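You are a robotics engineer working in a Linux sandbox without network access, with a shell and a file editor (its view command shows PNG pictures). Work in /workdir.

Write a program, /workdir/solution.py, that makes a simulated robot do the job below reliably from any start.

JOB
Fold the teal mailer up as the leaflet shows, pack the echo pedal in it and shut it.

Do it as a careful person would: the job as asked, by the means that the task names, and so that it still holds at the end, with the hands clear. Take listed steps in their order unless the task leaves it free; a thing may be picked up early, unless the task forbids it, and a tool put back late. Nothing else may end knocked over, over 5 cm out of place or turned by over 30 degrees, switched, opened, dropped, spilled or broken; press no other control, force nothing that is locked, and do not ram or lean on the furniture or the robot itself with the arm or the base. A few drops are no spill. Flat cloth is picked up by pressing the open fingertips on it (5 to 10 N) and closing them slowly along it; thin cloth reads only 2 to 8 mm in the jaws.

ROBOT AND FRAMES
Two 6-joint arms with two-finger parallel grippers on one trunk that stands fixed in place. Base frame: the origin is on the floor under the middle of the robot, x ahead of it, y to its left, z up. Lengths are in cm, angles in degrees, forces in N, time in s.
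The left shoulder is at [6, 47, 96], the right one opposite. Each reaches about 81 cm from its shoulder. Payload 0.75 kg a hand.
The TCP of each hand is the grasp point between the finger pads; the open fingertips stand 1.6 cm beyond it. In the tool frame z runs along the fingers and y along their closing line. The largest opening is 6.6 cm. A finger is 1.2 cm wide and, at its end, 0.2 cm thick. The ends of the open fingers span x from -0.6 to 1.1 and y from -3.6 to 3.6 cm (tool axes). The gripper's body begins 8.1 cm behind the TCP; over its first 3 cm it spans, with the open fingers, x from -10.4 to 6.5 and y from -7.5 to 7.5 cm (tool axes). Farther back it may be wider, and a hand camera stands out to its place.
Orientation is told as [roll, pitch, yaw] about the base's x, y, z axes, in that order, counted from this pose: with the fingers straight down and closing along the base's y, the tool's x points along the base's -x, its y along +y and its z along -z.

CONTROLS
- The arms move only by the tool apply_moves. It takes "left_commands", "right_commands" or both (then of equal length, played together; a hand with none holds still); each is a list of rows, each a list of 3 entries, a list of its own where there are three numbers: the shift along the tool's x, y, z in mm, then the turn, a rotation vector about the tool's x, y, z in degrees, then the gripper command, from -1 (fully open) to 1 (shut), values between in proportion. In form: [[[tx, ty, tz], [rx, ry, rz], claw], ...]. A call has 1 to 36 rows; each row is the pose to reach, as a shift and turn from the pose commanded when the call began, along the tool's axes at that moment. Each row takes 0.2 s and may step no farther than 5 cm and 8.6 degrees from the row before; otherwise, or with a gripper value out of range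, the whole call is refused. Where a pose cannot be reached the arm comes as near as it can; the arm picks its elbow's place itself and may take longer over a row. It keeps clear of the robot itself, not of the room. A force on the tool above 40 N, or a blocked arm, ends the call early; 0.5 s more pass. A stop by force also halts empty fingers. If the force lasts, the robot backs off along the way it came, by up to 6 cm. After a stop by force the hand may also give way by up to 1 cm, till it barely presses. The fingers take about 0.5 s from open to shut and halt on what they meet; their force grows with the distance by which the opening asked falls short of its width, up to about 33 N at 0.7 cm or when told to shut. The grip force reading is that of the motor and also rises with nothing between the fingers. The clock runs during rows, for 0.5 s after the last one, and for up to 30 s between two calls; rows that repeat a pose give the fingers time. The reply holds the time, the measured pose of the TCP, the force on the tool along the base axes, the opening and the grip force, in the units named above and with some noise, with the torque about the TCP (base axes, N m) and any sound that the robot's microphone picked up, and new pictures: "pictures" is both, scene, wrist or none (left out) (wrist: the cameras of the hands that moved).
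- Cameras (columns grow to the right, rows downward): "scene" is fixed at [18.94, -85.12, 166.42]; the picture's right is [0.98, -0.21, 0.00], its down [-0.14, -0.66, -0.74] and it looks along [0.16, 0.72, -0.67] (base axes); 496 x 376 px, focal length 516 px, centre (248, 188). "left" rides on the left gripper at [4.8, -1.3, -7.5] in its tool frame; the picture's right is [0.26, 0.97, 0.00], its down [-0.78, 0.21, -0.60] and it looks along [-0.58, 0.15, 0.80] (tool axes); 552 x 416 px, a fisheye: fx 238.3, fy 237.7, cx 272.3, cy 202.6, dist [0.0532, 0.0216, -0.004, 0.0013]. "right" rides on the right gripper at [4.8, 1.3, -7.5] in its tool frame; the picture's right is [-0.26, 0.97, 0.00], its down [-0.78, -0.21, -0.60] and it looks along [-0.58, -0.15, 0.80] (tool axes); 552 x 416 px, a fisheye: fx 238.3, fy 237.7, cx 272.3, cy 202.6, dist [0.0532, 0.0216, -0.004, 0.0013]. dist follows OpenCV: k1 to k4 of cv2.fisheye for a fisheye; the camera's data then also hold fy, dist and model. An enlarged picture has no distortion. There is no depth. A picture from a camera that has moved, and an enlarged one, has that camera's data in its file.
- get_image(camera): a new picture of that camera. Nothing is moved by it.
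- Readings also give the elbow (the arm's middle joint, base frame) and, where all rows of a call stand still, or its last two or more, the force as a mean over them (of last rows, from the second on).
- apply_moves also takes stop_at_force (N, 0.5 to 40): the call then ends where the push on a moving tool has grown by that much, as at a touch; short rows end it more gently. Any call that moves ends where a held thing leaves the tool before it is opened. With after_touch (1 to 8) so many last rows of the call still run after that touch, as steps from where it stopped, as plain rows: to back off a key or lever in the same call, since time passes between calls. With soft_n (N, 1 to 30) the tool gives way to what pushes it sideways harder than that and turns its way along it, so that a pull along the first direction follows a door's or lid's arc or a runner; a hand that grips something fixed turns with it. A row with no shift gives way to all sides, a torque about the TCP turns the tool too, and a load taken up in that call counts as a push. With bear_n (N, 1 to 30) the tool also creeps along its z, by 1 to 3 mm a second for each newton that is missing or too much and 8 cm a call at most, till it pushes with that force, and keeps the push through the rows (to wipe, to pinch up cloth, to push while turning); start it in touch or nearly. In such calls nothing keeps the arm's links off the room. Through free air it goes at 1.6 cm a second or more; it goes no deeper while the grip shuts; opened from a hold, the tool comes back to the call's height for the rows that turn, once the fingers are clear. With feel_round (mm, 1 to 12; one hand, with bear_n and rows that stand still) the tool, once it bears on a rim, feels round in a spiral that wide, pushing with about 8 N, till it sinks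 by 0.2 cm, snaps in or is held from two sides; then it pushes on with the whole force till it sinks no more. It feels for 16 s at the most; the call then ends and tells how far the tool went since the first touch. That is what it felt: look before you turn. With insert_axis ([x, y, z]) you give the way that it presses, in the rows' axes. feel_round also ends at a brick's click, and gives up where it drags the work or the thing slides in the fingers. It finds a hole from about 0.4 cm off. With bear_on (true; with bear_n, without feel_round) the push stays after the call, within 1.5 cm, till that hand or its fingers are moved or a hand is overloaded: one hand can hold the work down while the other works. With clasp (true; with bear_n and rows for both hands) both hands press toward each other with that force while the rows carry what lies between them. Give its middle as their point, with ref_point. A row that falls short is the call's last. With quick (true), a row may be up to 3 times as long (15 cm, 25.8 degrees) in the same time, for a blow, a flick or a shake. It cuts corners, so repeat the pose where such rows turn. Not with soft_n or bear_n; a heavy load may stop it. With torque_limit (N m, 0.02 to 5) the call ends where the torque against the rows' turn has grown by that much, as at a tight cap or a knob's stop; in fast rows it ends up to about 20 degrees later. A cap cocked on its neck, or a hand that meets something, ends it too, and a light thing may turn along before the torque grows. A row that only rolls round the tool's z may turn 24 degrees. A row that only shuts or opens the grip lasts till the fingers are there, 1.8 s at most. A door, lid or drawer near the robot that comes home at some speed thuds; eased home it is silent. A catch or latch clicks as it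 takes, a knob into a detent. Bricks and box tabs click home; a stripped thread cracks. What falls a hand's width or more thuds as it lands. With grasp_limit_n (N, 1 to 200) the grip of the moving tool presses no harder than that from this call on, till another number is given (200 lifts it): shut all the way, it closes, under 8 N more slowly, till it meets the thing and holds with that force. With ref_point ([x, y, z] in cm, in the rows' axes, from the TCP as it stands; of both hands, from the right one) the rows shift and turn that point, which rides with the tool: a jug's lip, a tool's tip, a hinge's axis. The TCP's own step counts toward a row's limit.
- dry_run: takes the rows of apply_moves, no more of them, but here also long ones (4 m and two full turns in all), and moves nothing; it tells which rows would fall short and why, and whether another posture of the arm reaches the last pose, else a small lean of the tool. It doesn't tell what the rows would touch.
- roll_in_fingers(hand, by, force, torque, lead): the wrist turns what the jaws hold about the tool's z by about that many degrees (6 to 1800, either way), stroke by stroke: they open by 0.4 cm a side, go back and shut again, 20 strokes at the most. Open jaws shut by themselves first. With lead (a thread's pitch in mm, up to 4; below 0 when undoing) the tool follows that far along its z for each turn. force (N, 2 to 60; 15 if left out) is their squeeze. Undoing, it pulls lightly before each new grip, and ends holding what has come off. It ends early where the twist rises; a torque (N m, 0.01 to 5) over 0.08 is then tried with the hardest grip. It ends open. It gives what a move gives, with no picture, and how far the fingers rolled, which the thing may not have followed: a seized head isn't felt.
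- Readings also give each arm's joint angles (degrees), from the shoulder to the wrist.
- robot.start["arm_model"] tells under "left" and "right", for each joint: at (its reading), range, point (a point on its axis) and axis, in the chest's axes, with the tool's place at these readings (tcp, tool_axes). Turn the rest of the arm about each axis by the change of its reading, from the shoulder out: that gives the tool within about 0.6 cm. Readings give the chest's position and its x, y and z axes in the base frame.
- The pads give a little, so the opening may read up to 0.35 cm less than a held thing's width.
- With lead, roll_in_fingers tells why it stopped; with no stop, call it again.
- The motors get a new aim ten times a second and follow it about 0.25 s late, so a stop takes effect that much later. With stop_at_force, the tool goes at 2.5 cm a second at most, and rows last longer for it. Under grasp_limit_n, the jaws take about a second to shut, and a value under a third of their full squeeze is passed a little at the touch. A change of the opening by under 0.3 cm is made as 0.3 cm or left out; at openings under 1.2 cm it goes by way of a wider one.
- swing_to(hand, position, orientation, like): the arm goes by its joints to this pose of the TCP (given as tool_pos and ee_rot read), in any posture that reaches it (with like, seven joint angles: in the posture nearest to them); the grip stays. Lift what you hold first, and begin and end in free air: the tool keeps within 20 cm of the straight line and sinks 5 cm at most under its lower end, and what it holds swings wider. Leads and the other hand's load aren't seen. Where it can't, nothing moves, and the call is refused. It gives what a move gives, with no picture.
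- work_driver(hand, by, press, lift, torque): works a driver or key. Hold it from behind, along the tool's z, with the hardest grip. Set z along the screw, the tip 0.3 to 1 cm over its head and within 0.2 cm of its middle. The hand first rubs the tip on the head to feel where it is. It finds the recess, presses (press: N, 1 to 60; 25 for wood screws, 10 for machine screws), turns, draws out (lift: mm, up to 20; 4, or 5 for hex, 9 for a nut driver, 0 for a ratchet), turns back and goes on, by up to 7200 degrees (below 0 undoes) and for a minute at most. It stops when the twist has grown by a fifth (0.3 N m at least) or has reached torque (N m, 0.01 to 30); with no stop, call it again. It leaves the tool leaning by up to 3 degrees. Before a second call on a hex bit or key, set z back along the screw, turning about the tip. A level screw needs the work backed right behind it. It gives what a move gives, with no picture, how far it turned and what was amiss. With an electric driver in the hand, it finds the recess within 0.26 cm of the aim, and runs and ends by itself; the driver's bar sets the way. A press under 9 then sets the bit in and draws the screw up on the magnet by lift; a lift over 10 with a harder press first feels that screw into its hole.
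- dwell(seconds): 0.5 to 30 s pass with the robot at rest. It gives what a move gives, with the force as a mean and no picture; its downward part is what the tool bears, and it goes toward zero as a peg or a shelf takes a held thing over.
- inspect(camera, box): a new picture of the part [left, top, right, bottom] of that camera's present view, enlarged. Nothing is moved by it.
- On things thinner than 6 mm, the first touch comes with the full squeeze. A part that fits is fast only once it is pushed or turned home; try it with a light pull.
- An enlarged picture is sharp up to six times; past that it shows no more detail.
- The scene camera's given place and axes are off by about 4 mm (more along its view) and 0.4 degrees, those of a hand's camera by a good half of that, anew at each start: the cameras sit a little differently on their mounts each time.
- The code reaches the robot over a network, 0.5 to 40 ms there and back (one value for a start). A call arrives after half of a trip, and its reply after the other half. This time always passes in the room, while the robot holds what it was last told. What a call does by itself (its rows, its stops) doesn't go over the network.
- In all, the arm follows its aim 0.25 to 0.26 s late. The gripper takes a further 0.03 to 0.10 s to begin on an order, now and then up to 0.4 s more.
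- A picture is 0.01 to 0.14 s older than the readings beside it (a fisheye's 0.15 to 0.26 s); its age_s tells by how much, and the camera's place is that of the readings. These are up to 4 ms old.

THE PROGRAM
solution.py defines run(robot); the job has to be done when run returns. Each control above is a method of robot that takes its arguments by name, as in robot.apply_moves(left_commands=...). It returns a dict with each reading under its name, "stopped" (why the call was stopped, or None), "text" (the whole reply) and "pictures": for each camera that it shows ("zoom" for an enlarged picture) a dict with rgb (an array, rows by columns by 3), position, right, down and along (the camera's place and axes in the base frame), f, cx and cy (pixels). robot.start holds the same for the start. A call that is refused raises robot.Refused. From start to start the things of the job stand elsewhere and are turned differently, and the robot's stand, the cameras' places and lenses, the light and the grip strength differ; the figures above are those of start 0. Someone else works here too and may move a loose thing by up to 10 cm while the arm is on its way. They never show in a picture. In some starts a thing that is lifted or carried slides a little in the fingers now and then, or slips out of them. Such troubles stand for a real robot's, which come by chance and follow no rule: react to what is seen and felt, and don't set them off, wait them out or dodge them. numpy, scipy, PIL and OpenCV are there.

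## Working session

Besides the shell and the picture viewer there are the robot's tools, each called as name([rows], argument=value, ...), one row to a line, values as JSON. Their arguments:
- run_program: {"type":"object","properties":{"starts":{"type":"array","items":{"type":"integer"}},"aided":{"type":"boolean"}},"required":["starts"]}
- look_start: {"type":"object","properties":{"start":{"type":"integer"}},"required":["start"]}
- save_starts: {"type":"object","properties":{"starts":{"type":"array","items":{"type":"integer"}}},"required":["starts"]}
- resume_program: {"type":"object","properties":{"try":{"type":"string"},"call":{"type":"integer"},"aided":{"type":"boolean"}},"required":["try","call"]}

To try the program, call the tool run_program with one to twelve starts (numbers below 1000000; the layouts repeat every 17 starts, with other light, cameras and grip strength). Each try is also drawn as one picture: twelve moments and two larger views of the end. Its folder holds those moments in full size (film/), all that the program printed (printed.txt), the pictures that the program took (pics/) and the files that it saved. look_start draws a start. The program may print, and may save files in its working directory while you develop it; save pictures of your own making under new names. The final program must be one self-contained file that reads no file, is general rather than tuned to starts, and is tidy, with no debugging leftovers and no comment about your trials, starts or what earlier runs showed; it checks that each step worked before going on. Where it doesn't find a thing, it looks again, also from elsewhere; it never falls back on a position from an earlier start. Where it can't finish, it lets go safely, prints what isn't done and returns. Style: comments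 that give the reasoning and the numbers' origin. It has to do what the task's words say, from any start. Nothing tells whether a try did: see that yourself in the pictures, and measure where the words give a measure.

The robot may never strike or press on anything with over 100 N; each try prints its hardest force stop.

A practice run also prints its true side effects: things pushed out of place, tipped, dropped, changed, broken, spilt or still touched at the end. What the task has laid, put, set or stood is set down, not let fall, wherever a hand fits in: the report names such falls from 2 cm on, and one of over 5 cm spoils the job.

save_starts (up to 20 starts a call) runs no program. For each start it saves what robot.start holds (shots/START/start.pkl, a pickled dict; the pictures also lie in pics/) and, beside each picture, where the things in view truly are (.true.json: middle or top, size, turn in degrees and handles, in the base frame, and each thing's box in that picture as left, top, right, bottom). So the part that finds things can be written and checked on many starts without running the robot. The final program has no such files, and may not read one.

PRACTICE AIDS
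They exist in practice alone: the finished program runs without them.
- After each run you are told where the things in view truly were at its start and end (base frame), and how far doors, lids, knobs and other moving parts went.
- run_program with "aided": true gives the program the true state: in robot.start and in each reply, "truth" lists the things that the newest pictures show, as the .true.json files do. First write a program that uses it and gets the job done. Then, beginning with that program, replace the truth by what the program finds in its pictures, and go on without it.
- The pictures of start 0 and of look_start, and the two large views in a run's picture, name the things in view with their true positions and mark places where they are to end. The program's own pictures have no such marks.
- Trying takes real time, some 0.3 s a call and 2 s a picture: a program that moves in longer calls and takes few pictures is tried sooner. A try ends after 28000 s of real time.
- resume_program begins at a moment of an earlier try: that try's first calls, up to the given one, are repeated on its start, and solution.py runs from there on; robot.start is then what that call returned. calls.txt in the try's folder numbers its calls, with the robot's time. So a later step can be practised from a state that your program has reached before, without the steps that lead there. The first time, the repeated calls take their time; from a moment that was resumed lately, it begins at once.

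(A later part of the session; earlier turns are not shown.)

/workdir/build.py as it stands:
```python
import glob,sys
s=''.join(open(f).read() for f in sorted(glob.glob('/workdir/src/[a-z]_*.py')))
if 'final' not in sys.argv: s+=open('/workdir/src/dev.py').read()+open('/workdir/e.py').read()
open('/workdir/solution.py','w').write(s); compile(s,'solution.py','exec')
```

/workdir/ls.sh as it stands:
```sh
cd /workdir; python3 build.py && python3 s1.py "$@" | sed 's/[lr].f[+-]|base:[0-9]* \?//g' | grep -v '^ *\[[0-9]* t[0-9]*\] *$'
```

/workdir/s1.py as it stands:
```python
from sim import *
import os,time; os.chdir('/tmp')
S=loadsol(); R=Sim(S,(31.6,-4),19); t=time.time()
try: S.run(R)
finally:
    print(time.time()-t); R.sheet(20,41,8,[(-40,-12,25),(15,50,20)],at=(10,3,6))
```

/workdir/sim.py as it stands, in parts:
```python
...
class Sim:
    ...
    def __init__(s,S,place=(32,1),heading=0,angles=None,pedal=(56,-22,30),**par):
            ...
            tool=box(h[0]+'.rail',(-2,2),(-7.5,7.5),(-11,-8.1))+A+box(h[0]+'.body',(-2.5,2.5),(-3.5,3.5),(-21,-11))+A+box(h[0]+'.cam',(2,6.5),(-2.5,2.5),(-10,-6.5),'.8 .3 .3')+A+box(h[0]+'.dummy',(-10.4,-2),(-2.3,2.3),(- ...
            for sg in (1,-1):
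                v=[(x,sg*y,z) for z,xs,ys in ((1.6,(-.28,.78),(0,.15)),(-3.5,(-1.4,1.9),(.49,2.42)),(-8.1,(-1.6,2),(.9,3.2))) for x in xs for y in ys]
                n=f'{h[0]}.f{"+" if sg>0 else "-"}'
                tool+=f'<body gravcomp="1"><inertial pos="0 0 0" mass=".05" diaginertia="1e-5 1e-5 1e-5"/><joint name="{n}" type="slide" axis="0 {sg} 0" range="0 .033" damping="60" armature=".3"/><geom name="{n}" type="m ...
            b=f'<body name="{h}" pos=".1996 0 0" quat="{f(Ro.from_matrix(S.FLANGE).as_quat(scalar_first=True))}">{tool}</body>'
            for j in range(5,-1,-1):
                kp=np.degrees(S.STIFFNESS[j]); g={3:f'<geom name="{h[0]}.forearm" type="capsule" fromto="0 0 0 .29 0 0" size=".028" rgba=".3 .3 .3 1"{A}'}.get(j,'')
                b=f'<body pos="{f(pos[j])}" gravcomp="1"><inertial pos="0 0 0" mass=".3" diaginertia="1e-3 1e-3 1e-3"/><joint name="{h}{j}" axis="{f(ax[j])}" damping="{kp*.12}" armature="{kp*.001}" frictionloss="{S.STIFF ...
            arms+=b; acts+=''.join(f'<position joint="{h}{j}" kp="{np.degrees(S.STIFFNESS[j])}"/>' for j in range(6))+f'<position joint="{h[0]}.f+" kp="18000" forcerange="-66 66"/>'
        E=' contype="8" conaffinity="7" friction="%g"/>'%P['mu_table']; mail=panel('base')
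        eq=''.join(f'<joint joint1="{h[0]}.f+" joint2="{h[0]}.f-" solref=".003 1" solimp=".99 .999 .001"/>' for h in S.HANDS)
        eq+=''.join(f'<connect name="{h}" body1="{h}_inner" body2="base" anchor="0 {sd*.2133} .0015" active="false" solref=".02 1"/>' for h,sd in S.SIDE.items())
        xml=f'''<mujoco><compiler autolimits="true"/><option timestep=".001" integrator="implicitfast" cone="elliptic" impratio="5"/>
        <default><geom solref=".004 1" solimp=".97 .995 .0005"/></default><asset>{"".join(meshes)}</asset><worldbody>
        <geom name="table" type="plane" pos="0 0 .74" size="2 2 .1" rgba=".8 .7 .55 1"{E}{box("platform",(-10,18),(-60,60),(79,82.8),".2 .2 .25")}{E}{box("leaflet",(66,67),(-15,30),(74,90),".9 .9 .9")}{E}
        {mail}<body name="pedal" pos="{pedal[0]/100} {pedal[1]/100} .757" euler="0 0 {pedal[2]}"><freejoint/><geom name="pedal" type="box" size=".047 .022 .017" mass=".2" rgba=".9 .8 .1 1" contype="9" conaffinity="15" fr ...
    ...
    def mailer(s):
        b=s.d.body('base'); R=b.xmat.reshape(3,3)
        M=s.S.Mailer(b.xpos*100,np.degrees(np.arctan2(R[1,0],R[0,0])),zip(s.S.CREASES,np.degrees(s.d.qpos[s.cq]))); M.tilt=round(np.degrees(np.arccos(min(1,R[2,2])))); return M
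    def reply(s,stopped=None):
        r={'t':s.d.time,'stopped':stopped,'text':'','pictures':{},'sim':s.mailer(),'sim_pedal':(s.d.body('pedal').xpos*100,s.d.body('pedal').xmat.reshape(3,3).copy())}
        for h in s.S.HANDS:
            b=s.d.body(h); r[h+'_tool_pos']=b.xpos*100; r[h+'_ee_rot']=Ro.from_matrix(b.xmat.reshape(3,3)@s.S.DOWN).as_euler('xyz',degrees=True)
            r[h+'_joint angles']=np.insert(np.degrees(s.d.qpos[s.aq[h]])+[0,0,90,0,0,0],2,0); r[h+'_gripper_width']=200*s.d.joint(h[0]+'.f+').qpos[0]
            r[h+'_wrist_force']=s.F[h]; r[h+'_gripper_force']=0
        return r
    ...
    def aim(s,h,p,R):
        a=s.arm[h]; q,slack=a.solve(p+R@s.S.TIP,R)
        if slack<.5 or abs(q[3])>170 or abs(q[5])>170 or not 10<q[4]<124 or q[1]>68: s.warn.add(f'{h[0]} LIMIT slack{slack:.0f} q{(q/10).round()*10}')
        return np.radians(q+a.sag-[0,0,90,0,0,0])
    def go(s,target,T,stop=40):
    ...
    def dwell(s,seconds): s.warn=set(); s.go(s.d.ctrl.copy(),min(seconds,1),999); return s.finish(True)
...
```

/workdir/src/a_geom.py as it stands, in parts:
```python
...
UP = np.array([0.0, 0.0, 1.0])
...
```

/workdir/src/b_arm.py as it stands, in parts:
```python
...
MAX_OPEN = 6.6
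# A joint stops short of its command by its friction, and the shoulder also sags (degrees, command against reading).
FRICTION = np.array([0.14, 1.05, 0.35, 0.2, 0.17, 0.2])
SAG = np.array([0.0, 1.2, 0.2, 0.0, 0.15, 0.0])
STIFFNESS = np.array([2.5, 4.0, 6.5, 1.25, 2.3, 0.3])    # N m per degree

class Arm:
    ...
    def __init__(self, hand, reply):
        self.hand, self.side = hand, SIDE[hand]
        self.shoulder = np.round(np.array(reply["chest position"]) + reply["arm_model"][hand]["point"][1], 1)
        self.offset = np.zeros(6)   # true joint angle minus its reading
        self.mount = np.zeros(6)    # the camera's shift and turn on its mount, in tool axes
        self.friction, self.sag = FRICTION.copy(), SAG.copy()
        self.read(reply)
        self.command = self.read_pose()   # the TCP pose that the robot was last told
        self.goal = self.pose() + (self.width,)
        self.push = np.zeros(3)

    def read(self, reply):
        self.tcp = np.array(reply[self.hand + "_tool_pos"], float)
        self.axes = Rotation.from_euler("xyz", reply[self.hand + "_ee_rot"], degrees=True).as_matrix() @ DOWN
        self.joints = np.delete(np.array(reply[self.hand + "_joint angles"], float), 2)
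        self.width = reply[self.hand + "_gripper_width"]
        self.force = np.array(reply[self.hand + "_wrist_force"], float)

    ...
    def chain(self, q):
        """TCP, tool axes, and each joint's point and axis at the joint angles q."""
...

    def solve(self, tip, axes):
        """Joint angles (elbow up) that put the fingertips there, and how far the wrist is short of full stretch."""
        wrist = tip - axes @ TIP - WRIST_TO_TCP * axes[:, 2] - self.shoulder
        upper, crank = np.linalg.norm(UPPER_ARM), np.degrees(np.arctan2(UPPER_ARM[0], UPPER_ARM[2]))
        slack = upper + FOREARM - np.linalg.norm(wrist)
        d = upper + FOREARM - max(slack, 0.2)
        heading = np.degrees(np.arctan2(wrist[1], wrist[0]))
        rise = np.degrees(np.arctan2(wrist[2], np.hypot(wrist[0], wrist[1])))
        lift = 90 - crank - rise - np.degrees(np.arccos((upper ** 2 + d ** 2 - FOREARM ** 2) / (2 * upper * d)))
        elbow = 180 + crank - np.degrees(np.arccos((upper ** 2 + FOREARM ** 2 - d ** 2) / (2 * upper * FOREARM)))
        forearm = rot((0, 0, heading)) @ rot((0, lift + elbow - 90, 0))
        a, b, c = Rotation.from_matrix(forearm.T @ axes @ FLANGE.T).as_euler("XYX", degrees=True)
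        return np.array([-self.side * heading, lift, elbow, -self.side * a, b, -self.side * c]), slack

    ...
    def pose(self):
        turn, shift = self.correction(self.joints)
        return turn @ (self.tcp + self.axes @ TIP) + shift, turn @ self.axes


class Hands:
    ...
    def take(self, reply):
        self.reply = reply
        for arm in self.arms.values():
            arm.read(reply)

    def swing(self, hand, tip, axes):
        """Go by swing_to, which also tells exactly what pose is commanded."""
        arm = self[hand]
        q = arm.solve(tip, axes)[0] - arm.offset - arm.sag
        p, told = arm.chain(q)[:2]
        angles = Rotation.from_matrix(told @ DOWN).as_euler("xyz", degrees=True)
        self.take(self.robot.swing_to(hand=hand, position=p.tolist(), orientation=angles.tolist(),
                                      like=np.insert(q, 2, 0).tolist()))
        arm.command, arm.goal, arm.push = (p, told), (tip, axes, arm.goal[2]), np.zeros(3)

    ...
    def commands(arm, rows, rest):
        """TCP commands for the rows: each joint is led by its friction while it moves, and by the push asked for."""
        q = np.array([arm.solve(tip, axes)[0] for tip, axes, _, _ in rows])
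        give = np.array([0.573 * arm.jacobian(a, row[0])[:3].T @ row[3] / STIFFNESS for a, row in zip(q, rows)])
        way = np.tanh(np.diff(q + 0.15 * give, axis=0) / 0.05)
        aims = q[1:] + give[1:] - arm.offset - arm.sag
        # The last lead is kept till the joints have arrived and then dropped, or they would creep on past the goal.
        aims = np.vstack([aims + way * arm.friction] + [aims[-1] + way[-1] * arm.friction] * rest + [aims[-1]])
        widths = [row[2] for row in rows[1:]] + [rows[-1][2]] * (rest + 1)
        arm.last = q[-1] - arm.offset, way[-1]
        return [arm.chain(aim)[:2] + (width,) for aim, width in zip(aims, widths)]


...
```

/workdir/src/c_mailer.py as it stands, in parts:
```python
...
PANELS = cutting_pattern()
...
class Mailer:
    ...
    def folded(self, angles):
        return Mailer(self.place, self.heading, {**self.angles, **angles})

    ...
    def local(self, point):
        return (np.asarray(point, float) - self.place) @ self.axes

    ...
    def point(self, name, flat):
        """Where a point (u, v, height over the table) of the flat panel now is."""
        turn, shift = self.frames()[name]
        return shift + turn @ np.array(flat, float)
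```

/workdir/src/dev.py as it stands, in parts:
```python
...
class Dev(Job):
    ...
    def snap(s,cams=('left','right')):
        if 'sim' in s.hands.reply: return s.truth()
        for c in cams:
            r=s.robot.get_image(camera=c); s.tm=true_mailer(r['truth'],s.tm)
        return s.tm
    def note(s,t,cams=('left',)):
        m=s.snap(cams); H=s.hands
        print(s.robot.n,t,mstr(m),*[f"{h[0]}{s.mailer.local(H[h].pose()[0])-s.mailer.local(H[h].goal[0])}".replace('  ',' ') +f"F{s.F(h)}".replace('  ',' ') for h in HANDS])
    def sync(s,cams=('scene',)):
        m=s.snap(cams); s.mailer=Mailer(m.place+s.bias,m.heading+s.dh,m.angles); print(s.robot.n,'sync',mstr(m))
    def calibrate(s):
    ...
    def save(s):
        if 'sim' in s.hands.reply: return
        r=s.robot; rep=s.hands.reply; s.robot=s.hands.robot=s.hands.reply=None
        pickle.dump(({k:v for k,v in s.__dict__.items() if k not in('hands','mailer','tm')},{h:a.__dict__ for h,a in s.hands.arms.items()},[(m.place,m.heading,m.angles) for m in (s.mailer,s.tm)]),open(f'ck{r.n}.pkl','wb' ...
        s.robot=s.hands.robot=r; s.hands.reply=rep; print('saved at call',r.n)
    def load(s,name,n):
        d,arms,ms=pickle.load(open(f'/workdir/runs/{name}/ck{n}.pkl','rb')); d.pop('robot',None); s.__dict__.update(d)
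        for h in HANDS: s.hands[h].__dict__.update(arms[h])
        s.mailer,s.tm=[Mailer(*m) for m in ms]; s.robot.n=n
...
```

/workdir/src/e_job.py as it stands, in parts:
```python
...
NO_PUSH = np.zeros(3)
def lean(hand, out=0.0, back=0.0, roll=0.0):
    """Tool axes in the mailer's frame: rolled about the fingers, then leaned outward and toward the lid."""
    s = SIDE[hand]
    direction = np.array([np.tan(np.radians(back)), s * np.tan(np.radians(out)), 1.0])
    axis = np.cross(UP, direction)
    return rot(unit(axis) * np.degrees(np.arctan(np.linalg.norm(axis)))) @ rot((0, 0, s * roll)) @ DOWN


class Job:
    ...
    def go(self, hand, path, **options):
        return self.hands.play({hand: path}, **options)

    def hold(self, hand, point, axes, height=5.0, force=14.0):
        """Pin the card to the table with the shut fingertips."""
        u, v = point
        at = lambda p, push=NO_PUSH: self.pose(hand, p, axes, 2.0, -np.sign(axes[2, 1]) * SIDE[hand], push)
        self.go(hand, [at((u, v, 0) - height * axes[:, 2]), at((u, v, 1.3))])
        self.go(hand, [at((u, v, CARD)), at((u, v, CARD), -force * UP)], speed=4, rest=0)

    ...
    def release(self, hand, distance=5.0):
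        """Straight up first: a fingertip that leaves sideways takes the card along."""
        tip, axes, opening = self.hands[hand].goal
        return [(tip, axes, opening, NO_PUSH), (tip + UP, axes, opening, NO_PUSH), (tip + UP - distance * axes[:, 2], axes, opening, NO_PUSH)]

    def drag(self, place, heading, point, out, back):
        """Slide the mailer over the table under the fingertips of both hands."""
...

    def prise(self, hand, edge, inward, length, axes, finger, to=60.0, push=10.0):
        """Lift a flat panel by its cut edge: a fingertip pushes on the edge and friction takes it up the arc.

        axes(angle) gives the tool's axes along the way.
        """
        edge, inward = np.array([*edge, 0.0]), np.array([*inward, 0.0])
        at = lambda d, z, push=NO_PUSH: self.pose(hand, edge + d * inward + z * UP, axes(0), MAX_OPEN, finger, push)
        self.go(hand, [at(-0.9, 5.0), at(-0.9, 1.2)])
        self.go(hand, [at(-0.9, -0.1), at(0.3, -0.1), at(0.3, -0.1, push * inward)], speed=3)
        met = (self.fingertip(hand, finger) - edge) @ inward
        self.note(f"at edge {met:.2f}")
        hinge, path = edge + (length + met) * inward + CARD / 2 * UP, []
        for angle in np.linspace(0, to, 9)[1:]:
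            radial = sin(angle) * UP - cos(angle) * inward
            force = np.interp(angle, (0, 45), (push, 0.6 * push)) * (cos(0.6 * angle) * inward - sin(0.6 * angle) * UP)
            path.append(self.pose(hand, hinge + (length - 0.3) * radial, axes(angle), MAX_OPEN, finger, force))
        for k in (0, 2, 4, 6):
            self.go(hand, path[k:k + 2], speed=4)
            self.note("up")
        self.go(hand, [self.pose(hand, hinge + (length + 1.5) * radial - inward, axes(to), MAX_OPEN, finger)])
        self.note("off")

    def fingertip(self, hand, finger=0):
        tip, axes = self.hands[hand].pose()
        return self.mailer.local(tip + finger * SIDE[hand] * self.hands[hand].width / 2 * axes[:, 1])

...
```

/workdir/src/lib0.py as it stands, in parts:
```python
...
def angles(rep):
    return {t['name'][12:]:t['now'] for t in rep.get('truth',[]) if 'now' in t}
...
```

```bash
cd /workdir && python3 - <<'EOF'
s=open('src/b_arm.py').read()
s=s.replace('''FRICTION = np.array([0.14, 1.05, 0.35, 0.2, 0.17, 0.2])
SAG = np.array([0.0, 1.2, 0.2, 0.0, 0.15, 0.0])
''','''# The shoulder's share of both grows with the weight it bears (per N m).
FRICTION, FRICTION_PER_LOAD = np.array([0.14, 0.62, 0.45, 0.25, 0.25, 0.2]), np.array([0, 0.074, 0, 0, 0, 0])
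SAG, SAG_PER_LOAD = np.array([0.0, 0.33, 0.18, 0.0, 0.1, 0.0]), np.array([0, 0.14, 0, 0, 0, 0])
''').replace('''        self.friction, self.sag = FRICTION.copy(), SAG.copy()
''','').replace('''    def solve(self, tip, axes):''','''    def load(self, q):
        """The arm's weight about the shoulder (N m), from 0.8 kg at the elbow, 0.7 at the wrist and 0.6 in the hand."""
        p, axes, points, joint_axes = self.chain(q)
        moment = np.array([0.8, 0.7, 0.6]) @ (np.array([points[2], points[4], p - 11 * axes[:, 2]]) - self.shoulder)
        return -0.0981 * np.cross(joint_axes[1], moment)[2]

    def solve(self, tip, axes):''').replace('''        q = arm.solve(tip, axes)[0] - arm.offset - arm.sag
''','''        q = arm.solve(tip, axes)[0]
        q = q - arm.offset - SAG - SAG_PER_LOAD * arm.load(q)
''').replace('''        way = np.tanh(np.diff(q + 0.15 * give, axis=0) / 0.05)
        aims = q[1:] + give[1:] - arm.offset - arm.sag
''','''        load = np.array([[arm.load(a)] for a in q[1:]])
        lead = np.tanh(np.diff(q + 0.15 * give, axis=0) / 0.05) * (FRICTION + FRICTION_PER_LOAD * load)
        aims = q[1:] + give[1:] - arm.offset - SAG - SAG_PER_LOAD * load
''').replace('np.vstack([aims + way * arm.friction] + [aims[-1] + way[-1] * arm.friction] * rest + [aims[-1]])','np.vstack([aims + lead] + [aims[-1] + lead[-1]] * rest + [aims[-1]])').replace('''        arm.last = q[-1] - arm.offset, way[-1]
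''','')
open('src/b_arm.py','w').write(s)
s=open('sim.py').read()
s=s.replace('S.STIFFNESS[j]*S.FRICTION[j]','S.STIFFNESS[j]*(S.FRICTION[j]+6.5*S.FRICTION_PER_LOAD[j])').replace('q+a.sag-','q+s.S.SAG+s.S.SAG_PER_LOAD*a.load(q)-')
open('sim.py','w').write(s)
s=open('src/e_job.py').read()
a=s.index('    def prise(');b=s.index('    def fingertip')
s=s[:a]+'''    def on(self, name, angle, flat):
        """Where a point of the flat panel is, in the mailer's frame, once its crease is at that angle."""
        return self.mailer.local(self.mailer.folded({name: angle}).point(name, flat))

    def prise(self, hand, name, edge, axes, finger, to=40.0, push=10.0):
        """Lift a flat panel by its cut edge: a fingertip pushes on the edge and friction takes it up the arc."""
        edge, inward = np.array([*edge, 0.0]), np.cross(PANELS[name].axis, UP)
        at = lambda point, push=NO_PUSH: self.pose(hand, point, axes, MAX_OPEN, finger, push)
        self.go(hand, [at(edge - 0.9 * inward + z * UP) for z in (5.0, 1.2)])
        low = edge - 0.1 * UP
        self.go(hand, [at(low - 0.9 * inward), at(low + 0.3 * inward), at(low + 0.3 * inward, push * inward)], speed=3)
        met = (self.fingertip(hand, finger) - edge) @ inward
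        self.note(f"at edge {met:.2f}")
        path = [at(self.on(name, a, edge + 0.3 * inward + 0.1 * UP) + met * inward, push * inward)
                for a in np.linspace(0, to, 5)[1:]]
        for k in (0, 2):
            self.go(hand, path[k:k + 2], speed=3)
            self.note("up")
        self.go(hand, [at(self.on(name, to, edge - 1.5 * inward))])
        self.note("off")

    def lift(self, hand, name, edge, axes, finger, to):
        """Slide a fingertip under a panel whose edge stands off the table, and take the panel up its arc."""
        edge, inward = np.array([*edge, 0.0]), np.cross(PANELS[name].axis, UP)
        at = lambda point: self.pose(hand, point, axes, MAX_OPEN, finger)
        self.go(hand, [at(edge - 1.0 * inward + z * UP) for z in (3.0, 1.0)])
        self.go(hand, [at(edge - 1.0 * inward), at(edge + 0.7 * inward)], speed=3)
        self.note("under")
        path = [at(self.on(name, a, edge + np.interp(a, (0, 30), (0.9, 1.6)) * inward)) for a in np.linspace(0, to, 13)[1:]]
        for k in (0, 3, 6, 9):
            self.go(hand, path[k:k + 3], speed=4)
            self.note("up")
        self.go(hand, [path[-3], path[-5], path[-7]], speed=4)
        self.note("off")

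'''+s[b:]
open('src/e_job.py','w').write(s)
EOF
cat > e.py <<'EOF'
def steps(J):
    if 'sim' in J.hands.reply: J.calibrate(); J.drag((31.5,1),0,(8.6,12),25,10); J.sync()
    else: J.load('014_start10',15)
    h,o='left','right'
    J.hold(o,(17.5,0),lean(o,30,0)); J.sync()
    J.prise(h,'left wing',(18.5,13.33),lean(h,15),1)
    for to in (60,90,120):
        J.lift(h,'left wing',(18.5,13.33),lean(h,30),1,to)
        J.go(h,[J.pose(h,(18.5,15,3),lean(h,30),6.6,1)]); J.note('REST')
    J.save()
EOF
sh ls.sh | grep -v '^   \[' | tail -34
```

```text
7 sync [31.62 1.08 h0.4] 
9 sync [31.63 1.10 h0.4] 
11 at edge 0.09 [31.64 1.03 h0.4]  l[0.08 0.19 0.28]F[ 1 10 0] r[-0.01 -0.1  0.01]F[ 0 -1 16]
12 up [31.66 0.93 h0.3] l.wg25 l[ 0.14 -0.07 0.57]F[1 9 3] r[ 0.04 -0.14 0.01]F[ 0 -1 16]
13 up [31.65 0.87 h0.2] l.wg51 l[ 0.08 -0.75 0.98]F[1 6 5] r[ 0.04 -0.14 0.01]F[ 0 -1 15]
14 off [31.65 0.87 h0.2] l.wg27 l[ 0.05 -0.18 0.18]F[0 0 0] r[ 0.04 -0.14 0.01]F[ 0 0 15]
16 under [31.65 0.87 h0.2] l.wg27 l[0.03 0.14 0.1 ]F[0 0 0] r[ 0.04 -0.14 0.01]F[ 0 0 15]
17 up [31.65 0.87 h0.2] l.wg27 l[ 0.05 -0.02 0.14]F[0 0 0] r[ 0.04 -0.14 0.01]F[ 0 0 15]
18 up [31.65 0.87 h0.2] l.wg34 l[ 0.06 0.13 -0.03]F[0 0 0] r[ 0.04 -0.14 0.01]F[ 0 0 15]
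19 up [31.65 0.87 h0.2] l.wg43 l[ 0.05 0.14 -0.09]F[0 1 0] r[ 0.04 -0.14 0.01]F[ 0 0 15]
20 up [31.65 0.87 h0.2] l.wg53 l[ 0.05 0.18 -0.08]F[ 0 1 -1] r[ 0.04 -0.14 0.01]F[ 0 0 15]
21 off [31.65 0.86 h0.2] l.wg33 l[ 0.04 0.13 -0.14]F[0 0 0] r[ 0.04 -0.14 0.01]F[ 0 0 15]
22 REST [31.65 0.86 h0.2] l.wg28 l[ 0.07 -0.09 0.08]F[0 0 0] r[ 0.04 -0.14 0.01]F[ 0 0 14]
24 under [31.65 0.86 h0.2] l.wg28 l[0.02 0.14 0.1 ]F[0 0 0] r[ 0.04 -0.14 0.01]F[ 0 0 14]
25 up [31.65 0.86 h0.2] l.wg30 l[0.05 0.01 0.13]F[0 0 0] r[ 0.04 -0.14 0.01]F[ 0 0 14]
26 up [31.65 0.86 h0.2] l.wg44 l[0.06 0.1 0. ]F[0 1 0] r[ 0.04 -0.14 0.01]F[ 0 0 15]
27 up [31.65 0.86 h0.2] l.wg55 l[ 0.1  0.31 -0.23]F[ 0 1 -1] r[ 0.04 -0.14 0.01]F[ 0 0 15]
28 up [31.66 0.86 h0.2] l.wg76 l[ 0.16 0.36 -0.18]F[0 2 0] r[ 0.04 -0.14 0.01]F[ 0 0 15]
29 off [31.66 0.85 h0.2] l.wg52 l[-0.02 -0.01 -0.07]F[0 0 0] r[ 0.04 -0.14 0.01]F[ 0 0 14]
30 REST [31.66 0.85 h0.2] l.wg52 l[ 0.05 -0.09 0.09]F[0 0 0] r[ 0.04 -0.14 0.01]F[ 0 0 14]
32 under [31.66 0.85 h0.2] l.wg52 l[0.02 0.14 0.1 ]F[0 0 0] r[ 0.04 -0.14 0.01]F[ 0 0 14]
33 up [31.66 0.85 h0.2] l.wg52 l[0.02 0.01 0.06]F[0 0 0] r[ 0.04 -0.14 0.01]F[ 0 0 14]
34 up [31.66 0.85 h0.2] l.wg55 l[0.02 0.03 0.03]F[0 0 0] r[ 0.04 -0.14 0.01]F[ 0 0 14]
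35 up [31.66 0.85 h0.2] l.wg76 l[ 0.1  0.32 -0.2 ]F[0 2 0] r[ 0.04 -0.14 0.01]F[ 0 0 15]
36 up [31.66 0.85 h0.2] l.wg110 l[0.14 0.19 0.03]F[0 2 1] r[ 0.04 -0.14 0.01]F[ 0 0 14]
37 off [31.66 0.84 h0.1] l.wg86 l[ 0.05 -0.06 0.19]F[0 0 0] r[ 0.04 -0.14 0.01]F[ 0 0 14]
38 REST [31.66 0.84 h0.1] l.wg86 l[ 0.07 -0.1  0.1 ]F[0 0 0] r[ 0.04 -0.14 0.01]F[ 0 0 14]
26.241729974746704
```

resume_program(try="014_start10", call=15, aided=true)

```text
start 10: the program ran to its end; ended at 84 s after 57 calls; force stops 0; side effects: pedal box lid is still touched; picture: runs/018_start10/film.png
truly, at the start (base frame, cm): teal mailer middle [31.6, -4.0, 74.1], turned -71.0 degrees; echo pedal middle [60.5, -25.0, 76.1], turned 32.0 degrees; teal mailer inside top [32.0, -3.9, 74.3], turned -71.0 degrees; teal mailer left back ear middle [35.7, 10.2, 74.1], turned to 0.0 degrees (shut 90.0, open 0.0); teal mailer left outer wall middle [27.5, 7.9, 74.1], turned to -0.0 degrees (shut 90.0, open 0.0); teal mailer left wall top middle [26.5, 10.8, 74.1], turned to 0.0 degrees (shut 90.0, open 0.0); teal mailer left inner wall middle [25.5, 13.7, 74.1], turned to 0.0 degrees (shut 90.0, open 0.0); teal mailer left lid wing middle [44.4, 11.8, 74.1], turned to 0.0 degrees (shut 90.0, open 0.0); teal mailer back wall middle [39.8, -1.2, 74.1], turned to -0.0 degrees (shut 90.0, open 0.0); teal mailer lid middle [47.8, 1.6, 74.1], turned to -0.0 degrees (shut 90.0, open 0.0); teal mailer left front ear middle [19.6, 4.7, 74.1], turned to -0.0 degrees (shut 90.0, open 0.0); teal mailer right inner wall middle [37.7, -21.7, 74.1], turned to 0.0 degrees (shut 90.0, open 0.0); teal mailer right wall top middle [36.7, -18.8, 74.1], turned to 0.0 degrees (shut 90.0,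 open 0.0); teal mailer front wall middle [23.4, -6.8, 74.1], turned to 0.0 degrees (shut 90.0, open 0.0); teal mailer right outer wall middle [35.7, -15.9, 74.1], turned to -0.0 degrees (shut 90.0, open 0.0); teal mailer right front ear middle [27.5, -18.2, 74.1], turned to -0.0 degrees (shut 90.0, open 0.0)
truly, at the end (base frame, cm): teal mailer middle [31.8, 0.4, 74.2], turned -89.0 degrees; echo pedal middle [60.5, -25.0, 76.1], turned 32.0 degrees; teal mailer inside top [32.2, 0.4, 74.3], turned -89.0 degrees; teal mailer lid middle [49.0, 0.6, 74.1], turned to 0.0 degrees (shut 90.0, open 0.0); teal mailer left lid wing middle [49.0, 10.6, 75.7], turned to 50.4 degrees (shut 90.0, open 0.0); teal mailer tuck flap middle [57.1, 0.7, 74.2], turned to 0.1 degrees (shut 90.0, open 0.0); teal mailer back wall middle [40.5, 0.5, 74.1], turned to -0.0 degrees (shut 90.0, open 0.0); teal mailer left back ear middle [40.2, 12.6, 74.2], turned to 0.1 degrees (shut 90.0, open 0.0); teal mailer right lid wing middle [49.3, -10.1, 74.2], turned to 0.2 degrees (shut 90.0, open 0.0); teal mailer right back ear middle [40.5, -11.6, 74.2], turned to 0.0 degrees (shut 90.0, open 0.0); teal mailer left outer wall middle [31.7, 13.0, 74.2], turned to 0.0 degrees (shut 90.0, open 0.0); teal mailer left wall top middle [31.7, 16.1, 74.2], turned to -0.0 degrees (shut 90.0, open 0.0); teal mailer left inner wall middle [31.6, 19.1, 74.2], turned to -0.0 degrees (shut 90.0, open 0.0); teal mailer right outer wall middle [32.0, -12.2, 74.2], turned to 0.0 degrees (shut 90.0, open 0.0); teal mailer right wall top middle [32.0, -15.3, 74.2], turned to -0.0 degrees (shut 90.0, open 0.0); mailer leaflet middle [74.1, 5.3, 87.3], turned -95.0 degrees
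truly, parts that move: teal mailer left back ear turns from 90 (shut) to 0 (open) degrees: 0 at the start, 0 to 0.1 on the way, 0.1 at the end; teal mailer left outer wall turns from 90 (shut) to 0 (open) degrees: -0 at the start, -0 to -0 on the way, 0 at the end; teal mailer left wall top turns from 90 (shut) to 0 (open) degrees: 0 at the start, 0 to 0 on the way, -0 at the end; teal mailer left inner wall turns from 90 (shut) to 0 (open) degrees: 0 at the start, 0 to 0 on the way, -0 at the end; teal mailer left lid wing turns from 90 (shut) to 0 (open) degrees: 0 at the start, 0 to 100.5 on the way, 50.4 at the end; teal mailer back wall turns from 90 (shut) to 0 (open) degrees: -0 at the start, -0 to -0 on the way, -0 at the end; teal mailer lid turns from 90 (shut) to 0 (open) degrees: -0 at the start, -0 to -0 on the way, 0 at the end; teal mailer left front ear turns from 90 (shut) to 0 (open) degrees: -0 at the start, -0 to 0.1 on the way, 0.1 at the end
18 sync [31.55 0.49 h2.1] 
21 at edge 0.31 [31.57 0.39 h2.0]  l[ 0.04 -0.01 0.31]F[5 8 0] r[ 0.19 -0.02 0.05]F[ 2 1 15]
23 up [31.58 0.39 h2.1] l.wg1 l[-0.95 -1.72 0.39]F[-2 1 -1] r[ 0.19 -0.06 0.05]F[ 8 6 12]
25 up [31.58 0.39 h2.1] l.wg1 l[-1.18 -1.76 0.3 ]F[-2 1 -2] r[ 0.19 -0.06 0.05]F[ 7 5 13]
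27 off [31.58 0.39 h2.1] l.wg1 l[-0.08 0.12 -0.39]F[ 5 -4 -2] r[ 0.2 -0.06 0.05]F[ 7 4 14]
30 under [31.58 0.39 h2.1] l.wg1 l[0.18 0.37 0.12]F[-1 3 0] r[ 0.19 -0.06 0.05]F[ 6 4 12]
32 up [31.61 0.41 h1.9] l.wg5 l[ 0.23 0.91 -0.5 ]F[4 5 0] r[ 0.19 -0.09 0.06]F[ 4 2 15]
34 up [31.67 0.40 h1.6] l.wg10 l[ 0.42 1.38 -0.73]F[ 3 6 -1] r[ 0.28 -0.18 0.04]F[ 3 1 15]
36 up [31.71 0.40 h1.4] l.wg15 l[ 0.47 1.67 -1.09]F[ 4 9 -1] r[ 0.32 -0.23 0.04]F[ 2 -1 16]
38 up [31.83 0.43 h0.7] l.wg23 l[ 0.82 1.87 -0.92]F[ 4 10 2] r[ 0.47 -0.39 0.04]F[ 2 -2 16]
40 off [31.86 0.43 h0.6] l.wg12 l[ 0.5  1.1 -0.53]F[ 1 5 -1] r[ 0.46 -0.4  0.04]F[ 4 0 14]
42 REST [31.86 0.43 h0.6] l.wg8 l[-0.03 0.14 -0.27]F[ 6 -3 -1] r[ 0.46 -0.4  0.04]F[ 3 1 14]
45 under [31.86 0.43 h0.6] l.wg8 l[0.2 0.17 0.16]F[ 6 -2 0] r[ 0.46 -0.4  0.04]F[ 3 0 14]
47 up [31.86 0.43 h0.6] l.wg14 l[ 0.04 0.62 -0.51]F[ 1 2 -2] r[ 0.46 -0.4  0.04]F[ 2 -1 14]
49 up [31.86 0.43 h0.6] l.wg28 l[ 0.24 0.89 -0.65]F[ 3 3 -2] r[ 0.46 -0.41 0.04]F[ 2 -1 14]
51 up [31.86 0.43 h0.6] l.wg51 l[ 0.22 0.53 -0.26]F[ 3 1 -1] r[ 0.45 -0.41 0.04]F[ 3 0 13]
53 up [31.86 0.43 h0.6] l.wg66 l[ 0.23 0.6 -0.28]F[ 1 3 -1] r[ 0.45 -0.4  0.04]F[ 2 -1 14]
55 off [31.85 0.43 h0.6] l.wg36 l[-0.24 0.22 -0.58]F[-2 1 -3] r[ 0.45 -0.4  0.05]F[ 2 -1 13]
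57 REST [31.85 0.43 h0.6] l.wg31 l[-0.27 -0.03 -0.32]F[ 3 -2 -1] r[ 0.45 -0.4  0.04]F[ 2 -1 13]
60 under [31.84 0.43 h0.6] l.wg31 l[0.14 0.32 0.11]F[-1 0 0] r[ 0.45 -0.4  0.04]F[ 1 -1 14]
62 up [31.84 0.43 h0.6] l.wg31 l[-0.11 0.24 -0.3 ]F[ 1 -1 -2] r[ 0.45 -0.4  0.04]F[ 2 -2 14]
64 up [31.84 0.43 h0.6] l.wg47 l[-0.13 0.27 -0.39]F[-3 2 -2] r[ 0.45 -0.4  0.04]F[ 2 0 14]
66 up [31.84 0.43 h0.6] l.wg68 l[ 0.14 0.49 -0.31]F[ 4 0 -1] r[ 0.45 -0.4  0.04]F[ 2 -1 13]
68 up [31.84 0.43 h0.6] l.wg100 l[0.27 0.36 0.02]F[3 2 0] r[ 0.45 -0.4  0.04]F[ 2 -2 13]
70 off [31.84 0.43 h0.6] l.wg51 l[-0.13 0.02 -0.23]F[ 2 -1 -2] r[ 0.45 -0.4  0.04]F[ 2 0 14]
72 REST [31.84 0.43 h0.6] l.wg50 l[-0.12 0.1 -0.39]F[ 7 -3 -2] r[ 0.45 -0.4  0.04]F[ 1 -1 14]
saved at call 72
```

```bash
cd /workdir
cat > e.py <<'EOF'
def steps(J):
    h,o='left','right'
    if 'sim' in J.hands.reply: J.calibrate(); J.hold(o,(17.5,0),lean(o,30,0))
    else: J.load('018_start10',72)
    J.sync(('left',))
    def at(a,r=3.1,out=30): return J.pose(h,J.on('left wing',a,(18.5,8.7+r,0)),lean(h,out),6.6,1)
    def stroke(to,wait=0):
        J.go(h,[at(a) for a in np.arange(30,to+1,10)],speed=6); J.note('AT')
        if wait: J.hands.take(J.robot.dwell(seconds=wait)); J.note('waited')
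        J.go(h,[at(a) for a in np.arange(to,29,-10)],speed=6); J.note('REST')
    stroke(120); stroke(120); stroke(120,20)
    J.hands.take(J.robot.dwell(seconds=20)); J.note('later')
    J.go(o,J.release(o,3)); J.hold(o,(17.5,-5),lean(o,35,0),3)
    stroke(140); stroke(160); stroke(180)
    J.save()
EOF
python3 build.py
```

```text
(no output)
```

resume_program(try="018_start10", call=72, aided=true)

```text
start 10: the program ran to its end; ended at 172 s after 32 calls; force stops 0; side effects: pedal box lid is still touched; picture: runs/019_start10/film.png
truly, at the start (base frame, cm): teal mailer middle [31.6, -4.0, 74.1], turned -71.0 degrees; echo pedal middle [60.5, -25.0, 76.1], turned 32.0 degrees; teal mailer inside top [32.0, -3.9, 74.3], turned -71.0 degrees; teal mailer left back ear middle [35.7, 10.2, 74.1], turned to 0.0 degrees (shut 90.0, open 0.0); teal mailer left outer wall middle [27.5, 7.9, 74.1], turned to -0.0 degrees (shut 90.0, open 0.0); teal mailer left wall top middle [26.5, 10.8, 74.1], turned to 0.0 degrees (shut 90.0, open 0.0); teal mailer left inner wall middle [25.5, 13.7, 74.1], turned to 0.0 degrees (shut 90.0, open 0.0); teal mailer left lid wing middle [44.4, 11.8, 74.1], turned to 0.0 degrees (shut 90.0, open 0.0); teal mailer back wall middle [39.8, -1.2, 74.1], turned to -0.0 degrees (shut 90.0, open 0.0); teal mailer lid middle [47.8, 1.6, 74.1], turned to -0.0 degrees (shut 90.0, open 0.0); teal mailer left front ear middle [19.6, 4.7, 74.1], turned to -0.0 degrees (shut 90.0, open 0.0); teal mailer right inner wall middle [37.7, -21.7, 74.1], turned to 0.0 degrees (shut 90.0, open 0.0); teal mailer right wall top middle [36.7, -18.8, 74.1], turned to 0.0 degrees (shut 90.0, open 0.0); teal mailer front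 wall middle [23.4, -6.8, 74.1], turned to 0.0 degrees (shut 90.0, open 0.0); teal mailer right outer wall middle [35.7, -15.9, 74.1], turned to -0.0 degrees (shut 90.0, open 0.0); teal mailer right front ear middle [27.5, -18.2, 74.1], turned to -0.0 degrees (shut 90.0, open 0.0)
truly, at the end (base frame, cm): teal mailer middle [31.8, 0.5, 74.2], turned -89.0 degrees; echo pedal middle [60.5, -25.0, 76.1], turned 32.0 degrees; teal mailer inside top [32.2, 0.5, 74.3], turned -89.0 degrees; teal mailer left lid wing middle [49.0, 9.3, 76.2], turned to 93.0 degrees (shut 90.0, open 0.0); teal mailer lid middle [49.0, 0.7, 74.1], turned to 0.0 degrees (shut 90.0, open 0.0); teal mailer right lid wing middle [49.3, -10.0, 74.2], turned to 0.2 degrees (shut 90.0, open 0.0); teal mailer tuck flap middle [57.1, 0.8, 74.2], turned to 0.1 degrees (shut 90.0, open 0.0); teal mailer back wall middle [40.5, 0.6, 74.1], turned to -0.0 degrees (shut 90.0, open 0.0); teal mailer left back ear middle [40.2, 12.7, 74.2], turned to 0.1 degrees (shut 90.0, open 0.0); teal mailer right back ear middle [40.5, -11.5, 74.2], turned to 0.1 degrees (shut 90.0, open 0.0); teal mailer right outer wall middle [32.0, -12.1, 74.2], turned to 0.0 degrees (shut 90.0, open 0.0); teal mailer left outer wall middle [31.7, 13.1, 74.2], turned to -0.0 degrees (shut 90.0, open 0.0); teal mailer left wall top middle [31.6, 16.2, 74.2], turned to -0.0 degrees (shut 90.0, open 0.0); teal mailer right wall top middle [32.0, -15.2, 74.2], turned to -0.0 degrees (shut 90.0, open 0.0); teal mailer left inner wall middle [31.6, 19.2, 74.2], turned to -0.0 degrees (shut 90.0, open 0.0); teal mailer right inner wall middle [32.1, -18.2, 74.2], turned to -0.0 degrees (shut 90.0, open 0.0)
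truly, parts that move: teal mailer left back ear turns from 90 (shut) to 0 (open) degrees: 0 at the start, 0 to 0.1 on the way, 0.1 at the end; teal mailer left outer wall turns from 90 (shut) to 0 (open) degrees: -0 at the start, -0 to -0 on the way, -0 at the end; teal mailer left wall top turns from 90 (shut) to 0 (open) degrees: 0 at the start, 0 to 0 on the way, -0 at the end; teal mailer left inner wall turns from 90 (shut) to 0 (open) degrees: 0 at the start, 0 to 0 on the way, -0 at the end; teal mailer left lid wing turns from 90 (shut) to 0 (open) degrees: 0 at the start, 0 to 172 on the way, 93 at the end; teal mailer back wall turns from 90 (shut) to 0 (open) degrees: -0 at the start, -0 to -0 on the way, -0 at the end; teal mailer lid turns from 90 (shut) to 0 (open) degrees: -0 at the start, -0 to -0 on the way, 0 at the end; teal mailer left front ear turns from 90 (shut) to 0 (open) degrees: -0 at the start, -0 to 0.1 on the way, 0.1 at the end
73 sync [31.84 0.43 h0.6] l.wg50
75 AT [31.84 0.43 h0.6] l.wg104 l[ 0.43 0.89 -0.26]F[-6 8 -1] r[ 0.46 -0.42 0.05]F[ 2 -3 14]
77 REST [31.84 0.43 h0.6] l.wg55 l[-0.07 0.06 -0.13]F[ 2 0 -1] r[ 0.46 -0.41 0.06]F[ 2 -1 13]
79 AT [31.84 0.43 h0.6] l.wg104 l[ 0.44 0.84 -0.26]F[-4 8 -1] r[ 0.46 -0.42 0.05]F[ 1 -2 14]
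81 REST [31.83 0.43 h0.7] l.wg57 l[-0.16 0.12 -0.07]F[-5 2 -1] r[ 0.46 -0.41 0.06]F[ 2 -2 14]
83 AT [31.84 0.43 h0.6] l.wg104 l[ 0.44 0.85 -0.23]F[5 3 0] r[ 0.47 -0.43 0.04]F[ 1 -3 14]
85 waited [31.84 0.42 h0.6] l.wg104 l[ 0.44 0.84 -0.22]F[ 2 4 -1] r[ 0.47 -0.43 0.05]F[ 1 -4 13]
87 REST [31.84 0.41 h0.7] l.wg61 l[-0.01 -0.  -0.08]F[-1 1 -1] r[ 0.46 -0.42 0.06]F[ 1 -2 14]
89 later [31.84 0.43 h0.6] l.wg61 l[ 0.08 -0.01 0.11]F[ 0 0 -1] r[ 0.46 -0.41 0.06]F[ 1 -2 14]
94 AT [31.81 0.47 h0.8] l.wg136 l[0.16 0.24 0.03]F[1 1 1] r[ 0.06 -0.31 0.05]F[-6 -6 16]
96 REST [31.81 0.47 h0.8] l.wg71 l[-0.06 -0.11 -0.08]F[ 2 -1 -1] r[ 0.07 -0.3  0.05]F[-6 -6 16]
98 AT [31.81 0.47 h0.8] l.wg158 l[0.2 0.2 0.02]F[ 7 -4 1] r[ 0.07 -0.3  0.05]F[-6 -6 15]
100 REST [31.82 0.47 h0.8] l.wg83 l[-0.27 0.  -0.27]F[-4 2 -2] r[ 0.07 -0.29 0.05]F[-5 -5 14]
102 AT [31.82 0.47 h0.8] l.wg172 l[0.3 0.02 0.51]F[ 6 -3 0] r[ 0.08 -0.29 0.04]F[-4 -5 15]
104 REST [31.82 0.47 h0.8] l.wg93 l[ 0.02 -0.07 -0.04]F[ 4 -3 -1] r[ 0.08 -0.29 0.04]F[-3 -5 16]
saved at call 104
```

```bash
cd /workdir
cat > e.py <<'EOF'
def steps(J):
    h,o='left','right'
    J.load('019_start10',104)
    def at(a,r=3.1,out=30,f=1,z=0): return J.pose(h,J.on('left wing',a,(18.5,8.7+r,z)),lean(h,out),6.6 if f>0 else 1.5,f)
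    def stroke(to,waits=()):
        J.go(h,[at(a) for a in np.arange(60,to+1,10)],speed=8)
        for w in waits: J.hands.take(J.robot.dwell(seconds=w))
        a=J.snap(('left',)).angles['left wing']; t=J.hands.reply['t']
        J.go(h,[at(a) for a in np.arange(to,59,-10)],speed=8); print('held',a,waits,'rest',J.snap(('left',)).angles['left wing'],t)
    stroke(140,(30,)); stroke(180); stroke(180,(15,)); stroke(180,(30,)); stroke(180,(30,30))
    J.hands.take(J.robot.dwell(seconds=30)); print('later',J.snap(('left',)).angles['left wing'])
    J.go(h,[at(60,8),at(150,8,20,-1,.5),at(160,3.5,20,-1,.5)])
    for to in (80,50,20):
        J.go(h,[at(a,3.5,20,-1,.5) for a in np.arange(150,to-1,-10)],speed=8); a=J.snap(('left',)).angles['left wing']
        J.go(h,[at(a,3.5,20,-1,.5) for a in np.arange(to,151,10)],speed=8); print('back to',a,'rest',J.snap(('left',)).angles['left wing'])
EOF
python3 build.py
```

```text
(no output)
```

resume_program(try="019_start10", call=104, aided=true)

```text
start 10: the program ran to its end; ended at 397 s after 40 calls; force stops 0; side effects: pedal box lid is still touched; picture: runs/020_start10/film.png
truly, at the start (base frame, cm): teal mailer middle [31.6, -4.0, 74.1], turned -71.0 degrees; echo pedal middle [60.5, -25.0, 76.1], turned 32.0 degrees; teal mailer inside top [32.0, -3.9, 74.3], turned -71.0 degrees; teal mailer left back ear middle [35.7, 10.2, 74.1], turned to 0.0 degrees (shut 90.0, open 0.0); teal mailer left outer wall middle [27.5, 7.9, 74.1], turned to -0.0 degrees (shut 90.0, open 0.0); teal mailer left wall top middle [26.5, 10.8, 74.1], turned to 0.0 degrees (shut 90.0, open 0.0); teal mailer left inner wall middle [25.5, 13.7, 74.1], turned to 0.0 degrees (shut 90.0, open 0.0); teal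 mailer left lid wing middle [44.4, 11.8, 74.1], turned to 0.0 degrees (shut 90.0, open 0.0); teal mailer back wall middle [39.8, -1.2, 74.1], turned to -0.0 degrees (shut 90.0, open 0.0); teal mailer lid middle [47.8, 1.6, 74.1], turned to -0.0 degrees (shut 90.0, open 0.0); teal mailer left front ear middle [19.6, 4.7, 74.1], turned to -0.0 degrees (shut 90.0, open 0.0); teal mailer right inner wall middle [37.7, -21.7, 74.1], turned to 0.0 degrees (shut 90.0, open 0.0); teal mailer right wall top middle [36.7, -18.8, 74.1], turned to 0.0 degrees (shut 90.0, open 0.0); teal mailer front wall middle [23.4, -6.8, 74.1], turned to 0.0 degrees (shut 90.0, open 0.0); teal mailer right outer wall middle [35.7, -15.9, 74.1], turned to -0.0 degrees (shut 90.0, open 0.0); teal mailer right front ear middle [27.5, -18.2, 74.1], turned to -0.0 degrees (shut 90.0, open 0.0)
truly, at the end (base frame, cm): teal mailer middle [31.9, 0.5, 74.2], turned -89.0 degrees; echo pedal middle [60.5, -25.0, 76.1], turned 32.0 degrees; teal mailer inside top [32.3, 0.5, 74.3], turned -89.0 degrees; teal mailer left lid wing middle [49.0, 11.0, 75.5], turned to 41.4 degrees (shut 90.0, open 0.0); teal mailer lid middle [49.0, 0.8, 74.1], turned to 0.0 degrees (shut 90.0, open 0.0); teal mailer right lid wing middle [49.3, -9.9, 74.2], turned to 0.3 degrees (shut 90.0, open 0.0); teal mailer tuck flap middle [57.1, 0.9, 74.2], turned to 0.2 degrees (shut 90.0, open 0.0); teal mailer back wall middle [40.5, 0.6, 74.1], turned to -0.0 degrees (shut 90.0, open 0.0); teal mailer left back ear middle [40.2, 12.7, 74.2], turned to 0.1 degrees (shut 90.0, open 0.0); teal mailer right back ear middle [40.6, -11.5, 74.2], turned to 0.1 degrees (shut 90.0, open 0.0); teal mailer right outer wall middle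 [32.1, -12.1, 74.1], turned to 0.0 degrees (shut 90.0, open 0.0); teal mailer left outer wall middle [31.7, 13.1, 74.2], turned to 0.0 degrees (shut 90.0, open 0.0); teal mailer right wall top middle [32.1, -15.2, 74.1], turned to -0.0 degrees (shut 90.0, open 0.0); teal mailer left wall top middle [31.6, 16.2, 74.2], turned to -0.0 degrees (shut 90.0, open 0.0); teal mailer left inner wall middle [31.6, 19.2, 74.2], turned to -0.0 degrees (shut 90.0, open 0.0); teal mailer right inner wall middle [32.2, -18.2, 74.1], turned to 0.0 degrees (shut 90.0, open 0.0)
truly, parts that move: teal mailer left back ear turns from 90 (shut) to 0 (open) degrees: 0 at the start, 0 to 0.1 on the way, 0.1 at the end; teal mailer left outer wall turns from 90 (shut) to 0 (open) degrees: -0 at the start, -0 to -0 on the way, 0 at the end; teal mailer left wall top turns from 90 (shut) to 0 (open) degrees: 0 at the start, 0 to 0 on the way, -0 at the end; teal mailer left inner wall turns from 90 (shut) to 0 (open) degrees: 0 at the start, 0 to 0 on the way, -0 at the end; teal mailer left lid wing turns from 90 (shut) to 0 (open) degrees: 0 at the start, 0 to 172 on the way, 41.4 at the end; teal mailer back wall turns from 90 (shut) to 0 (open) degrees: -0 at the start, -0 to -0 on the way, -0 at the end; teal mailer lid turns from 90 (shut) to 0 (open) degrees: -0 at the start, -0 to -0 on the way, 0 at the end; teal mailer left front ear turns from 90 (shut) to 0 (open) degrees: -0 at the start, -0 to -0 on the way, -0 at the end
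held 138.1 (30,) rest 93.0 206.1
held 172.0 () rest 97.5 212.5
held 171.9 (15,) rest 103.5 235.2
held 172.0 (30,) rest 103.6 272.9
held 172.0 (30, 30) rest 103.6 341.1
later 103.6
back to 52.5 rest 69.0
back to 30.9 rest 62.3
back to 10.9 rest 41.4
```

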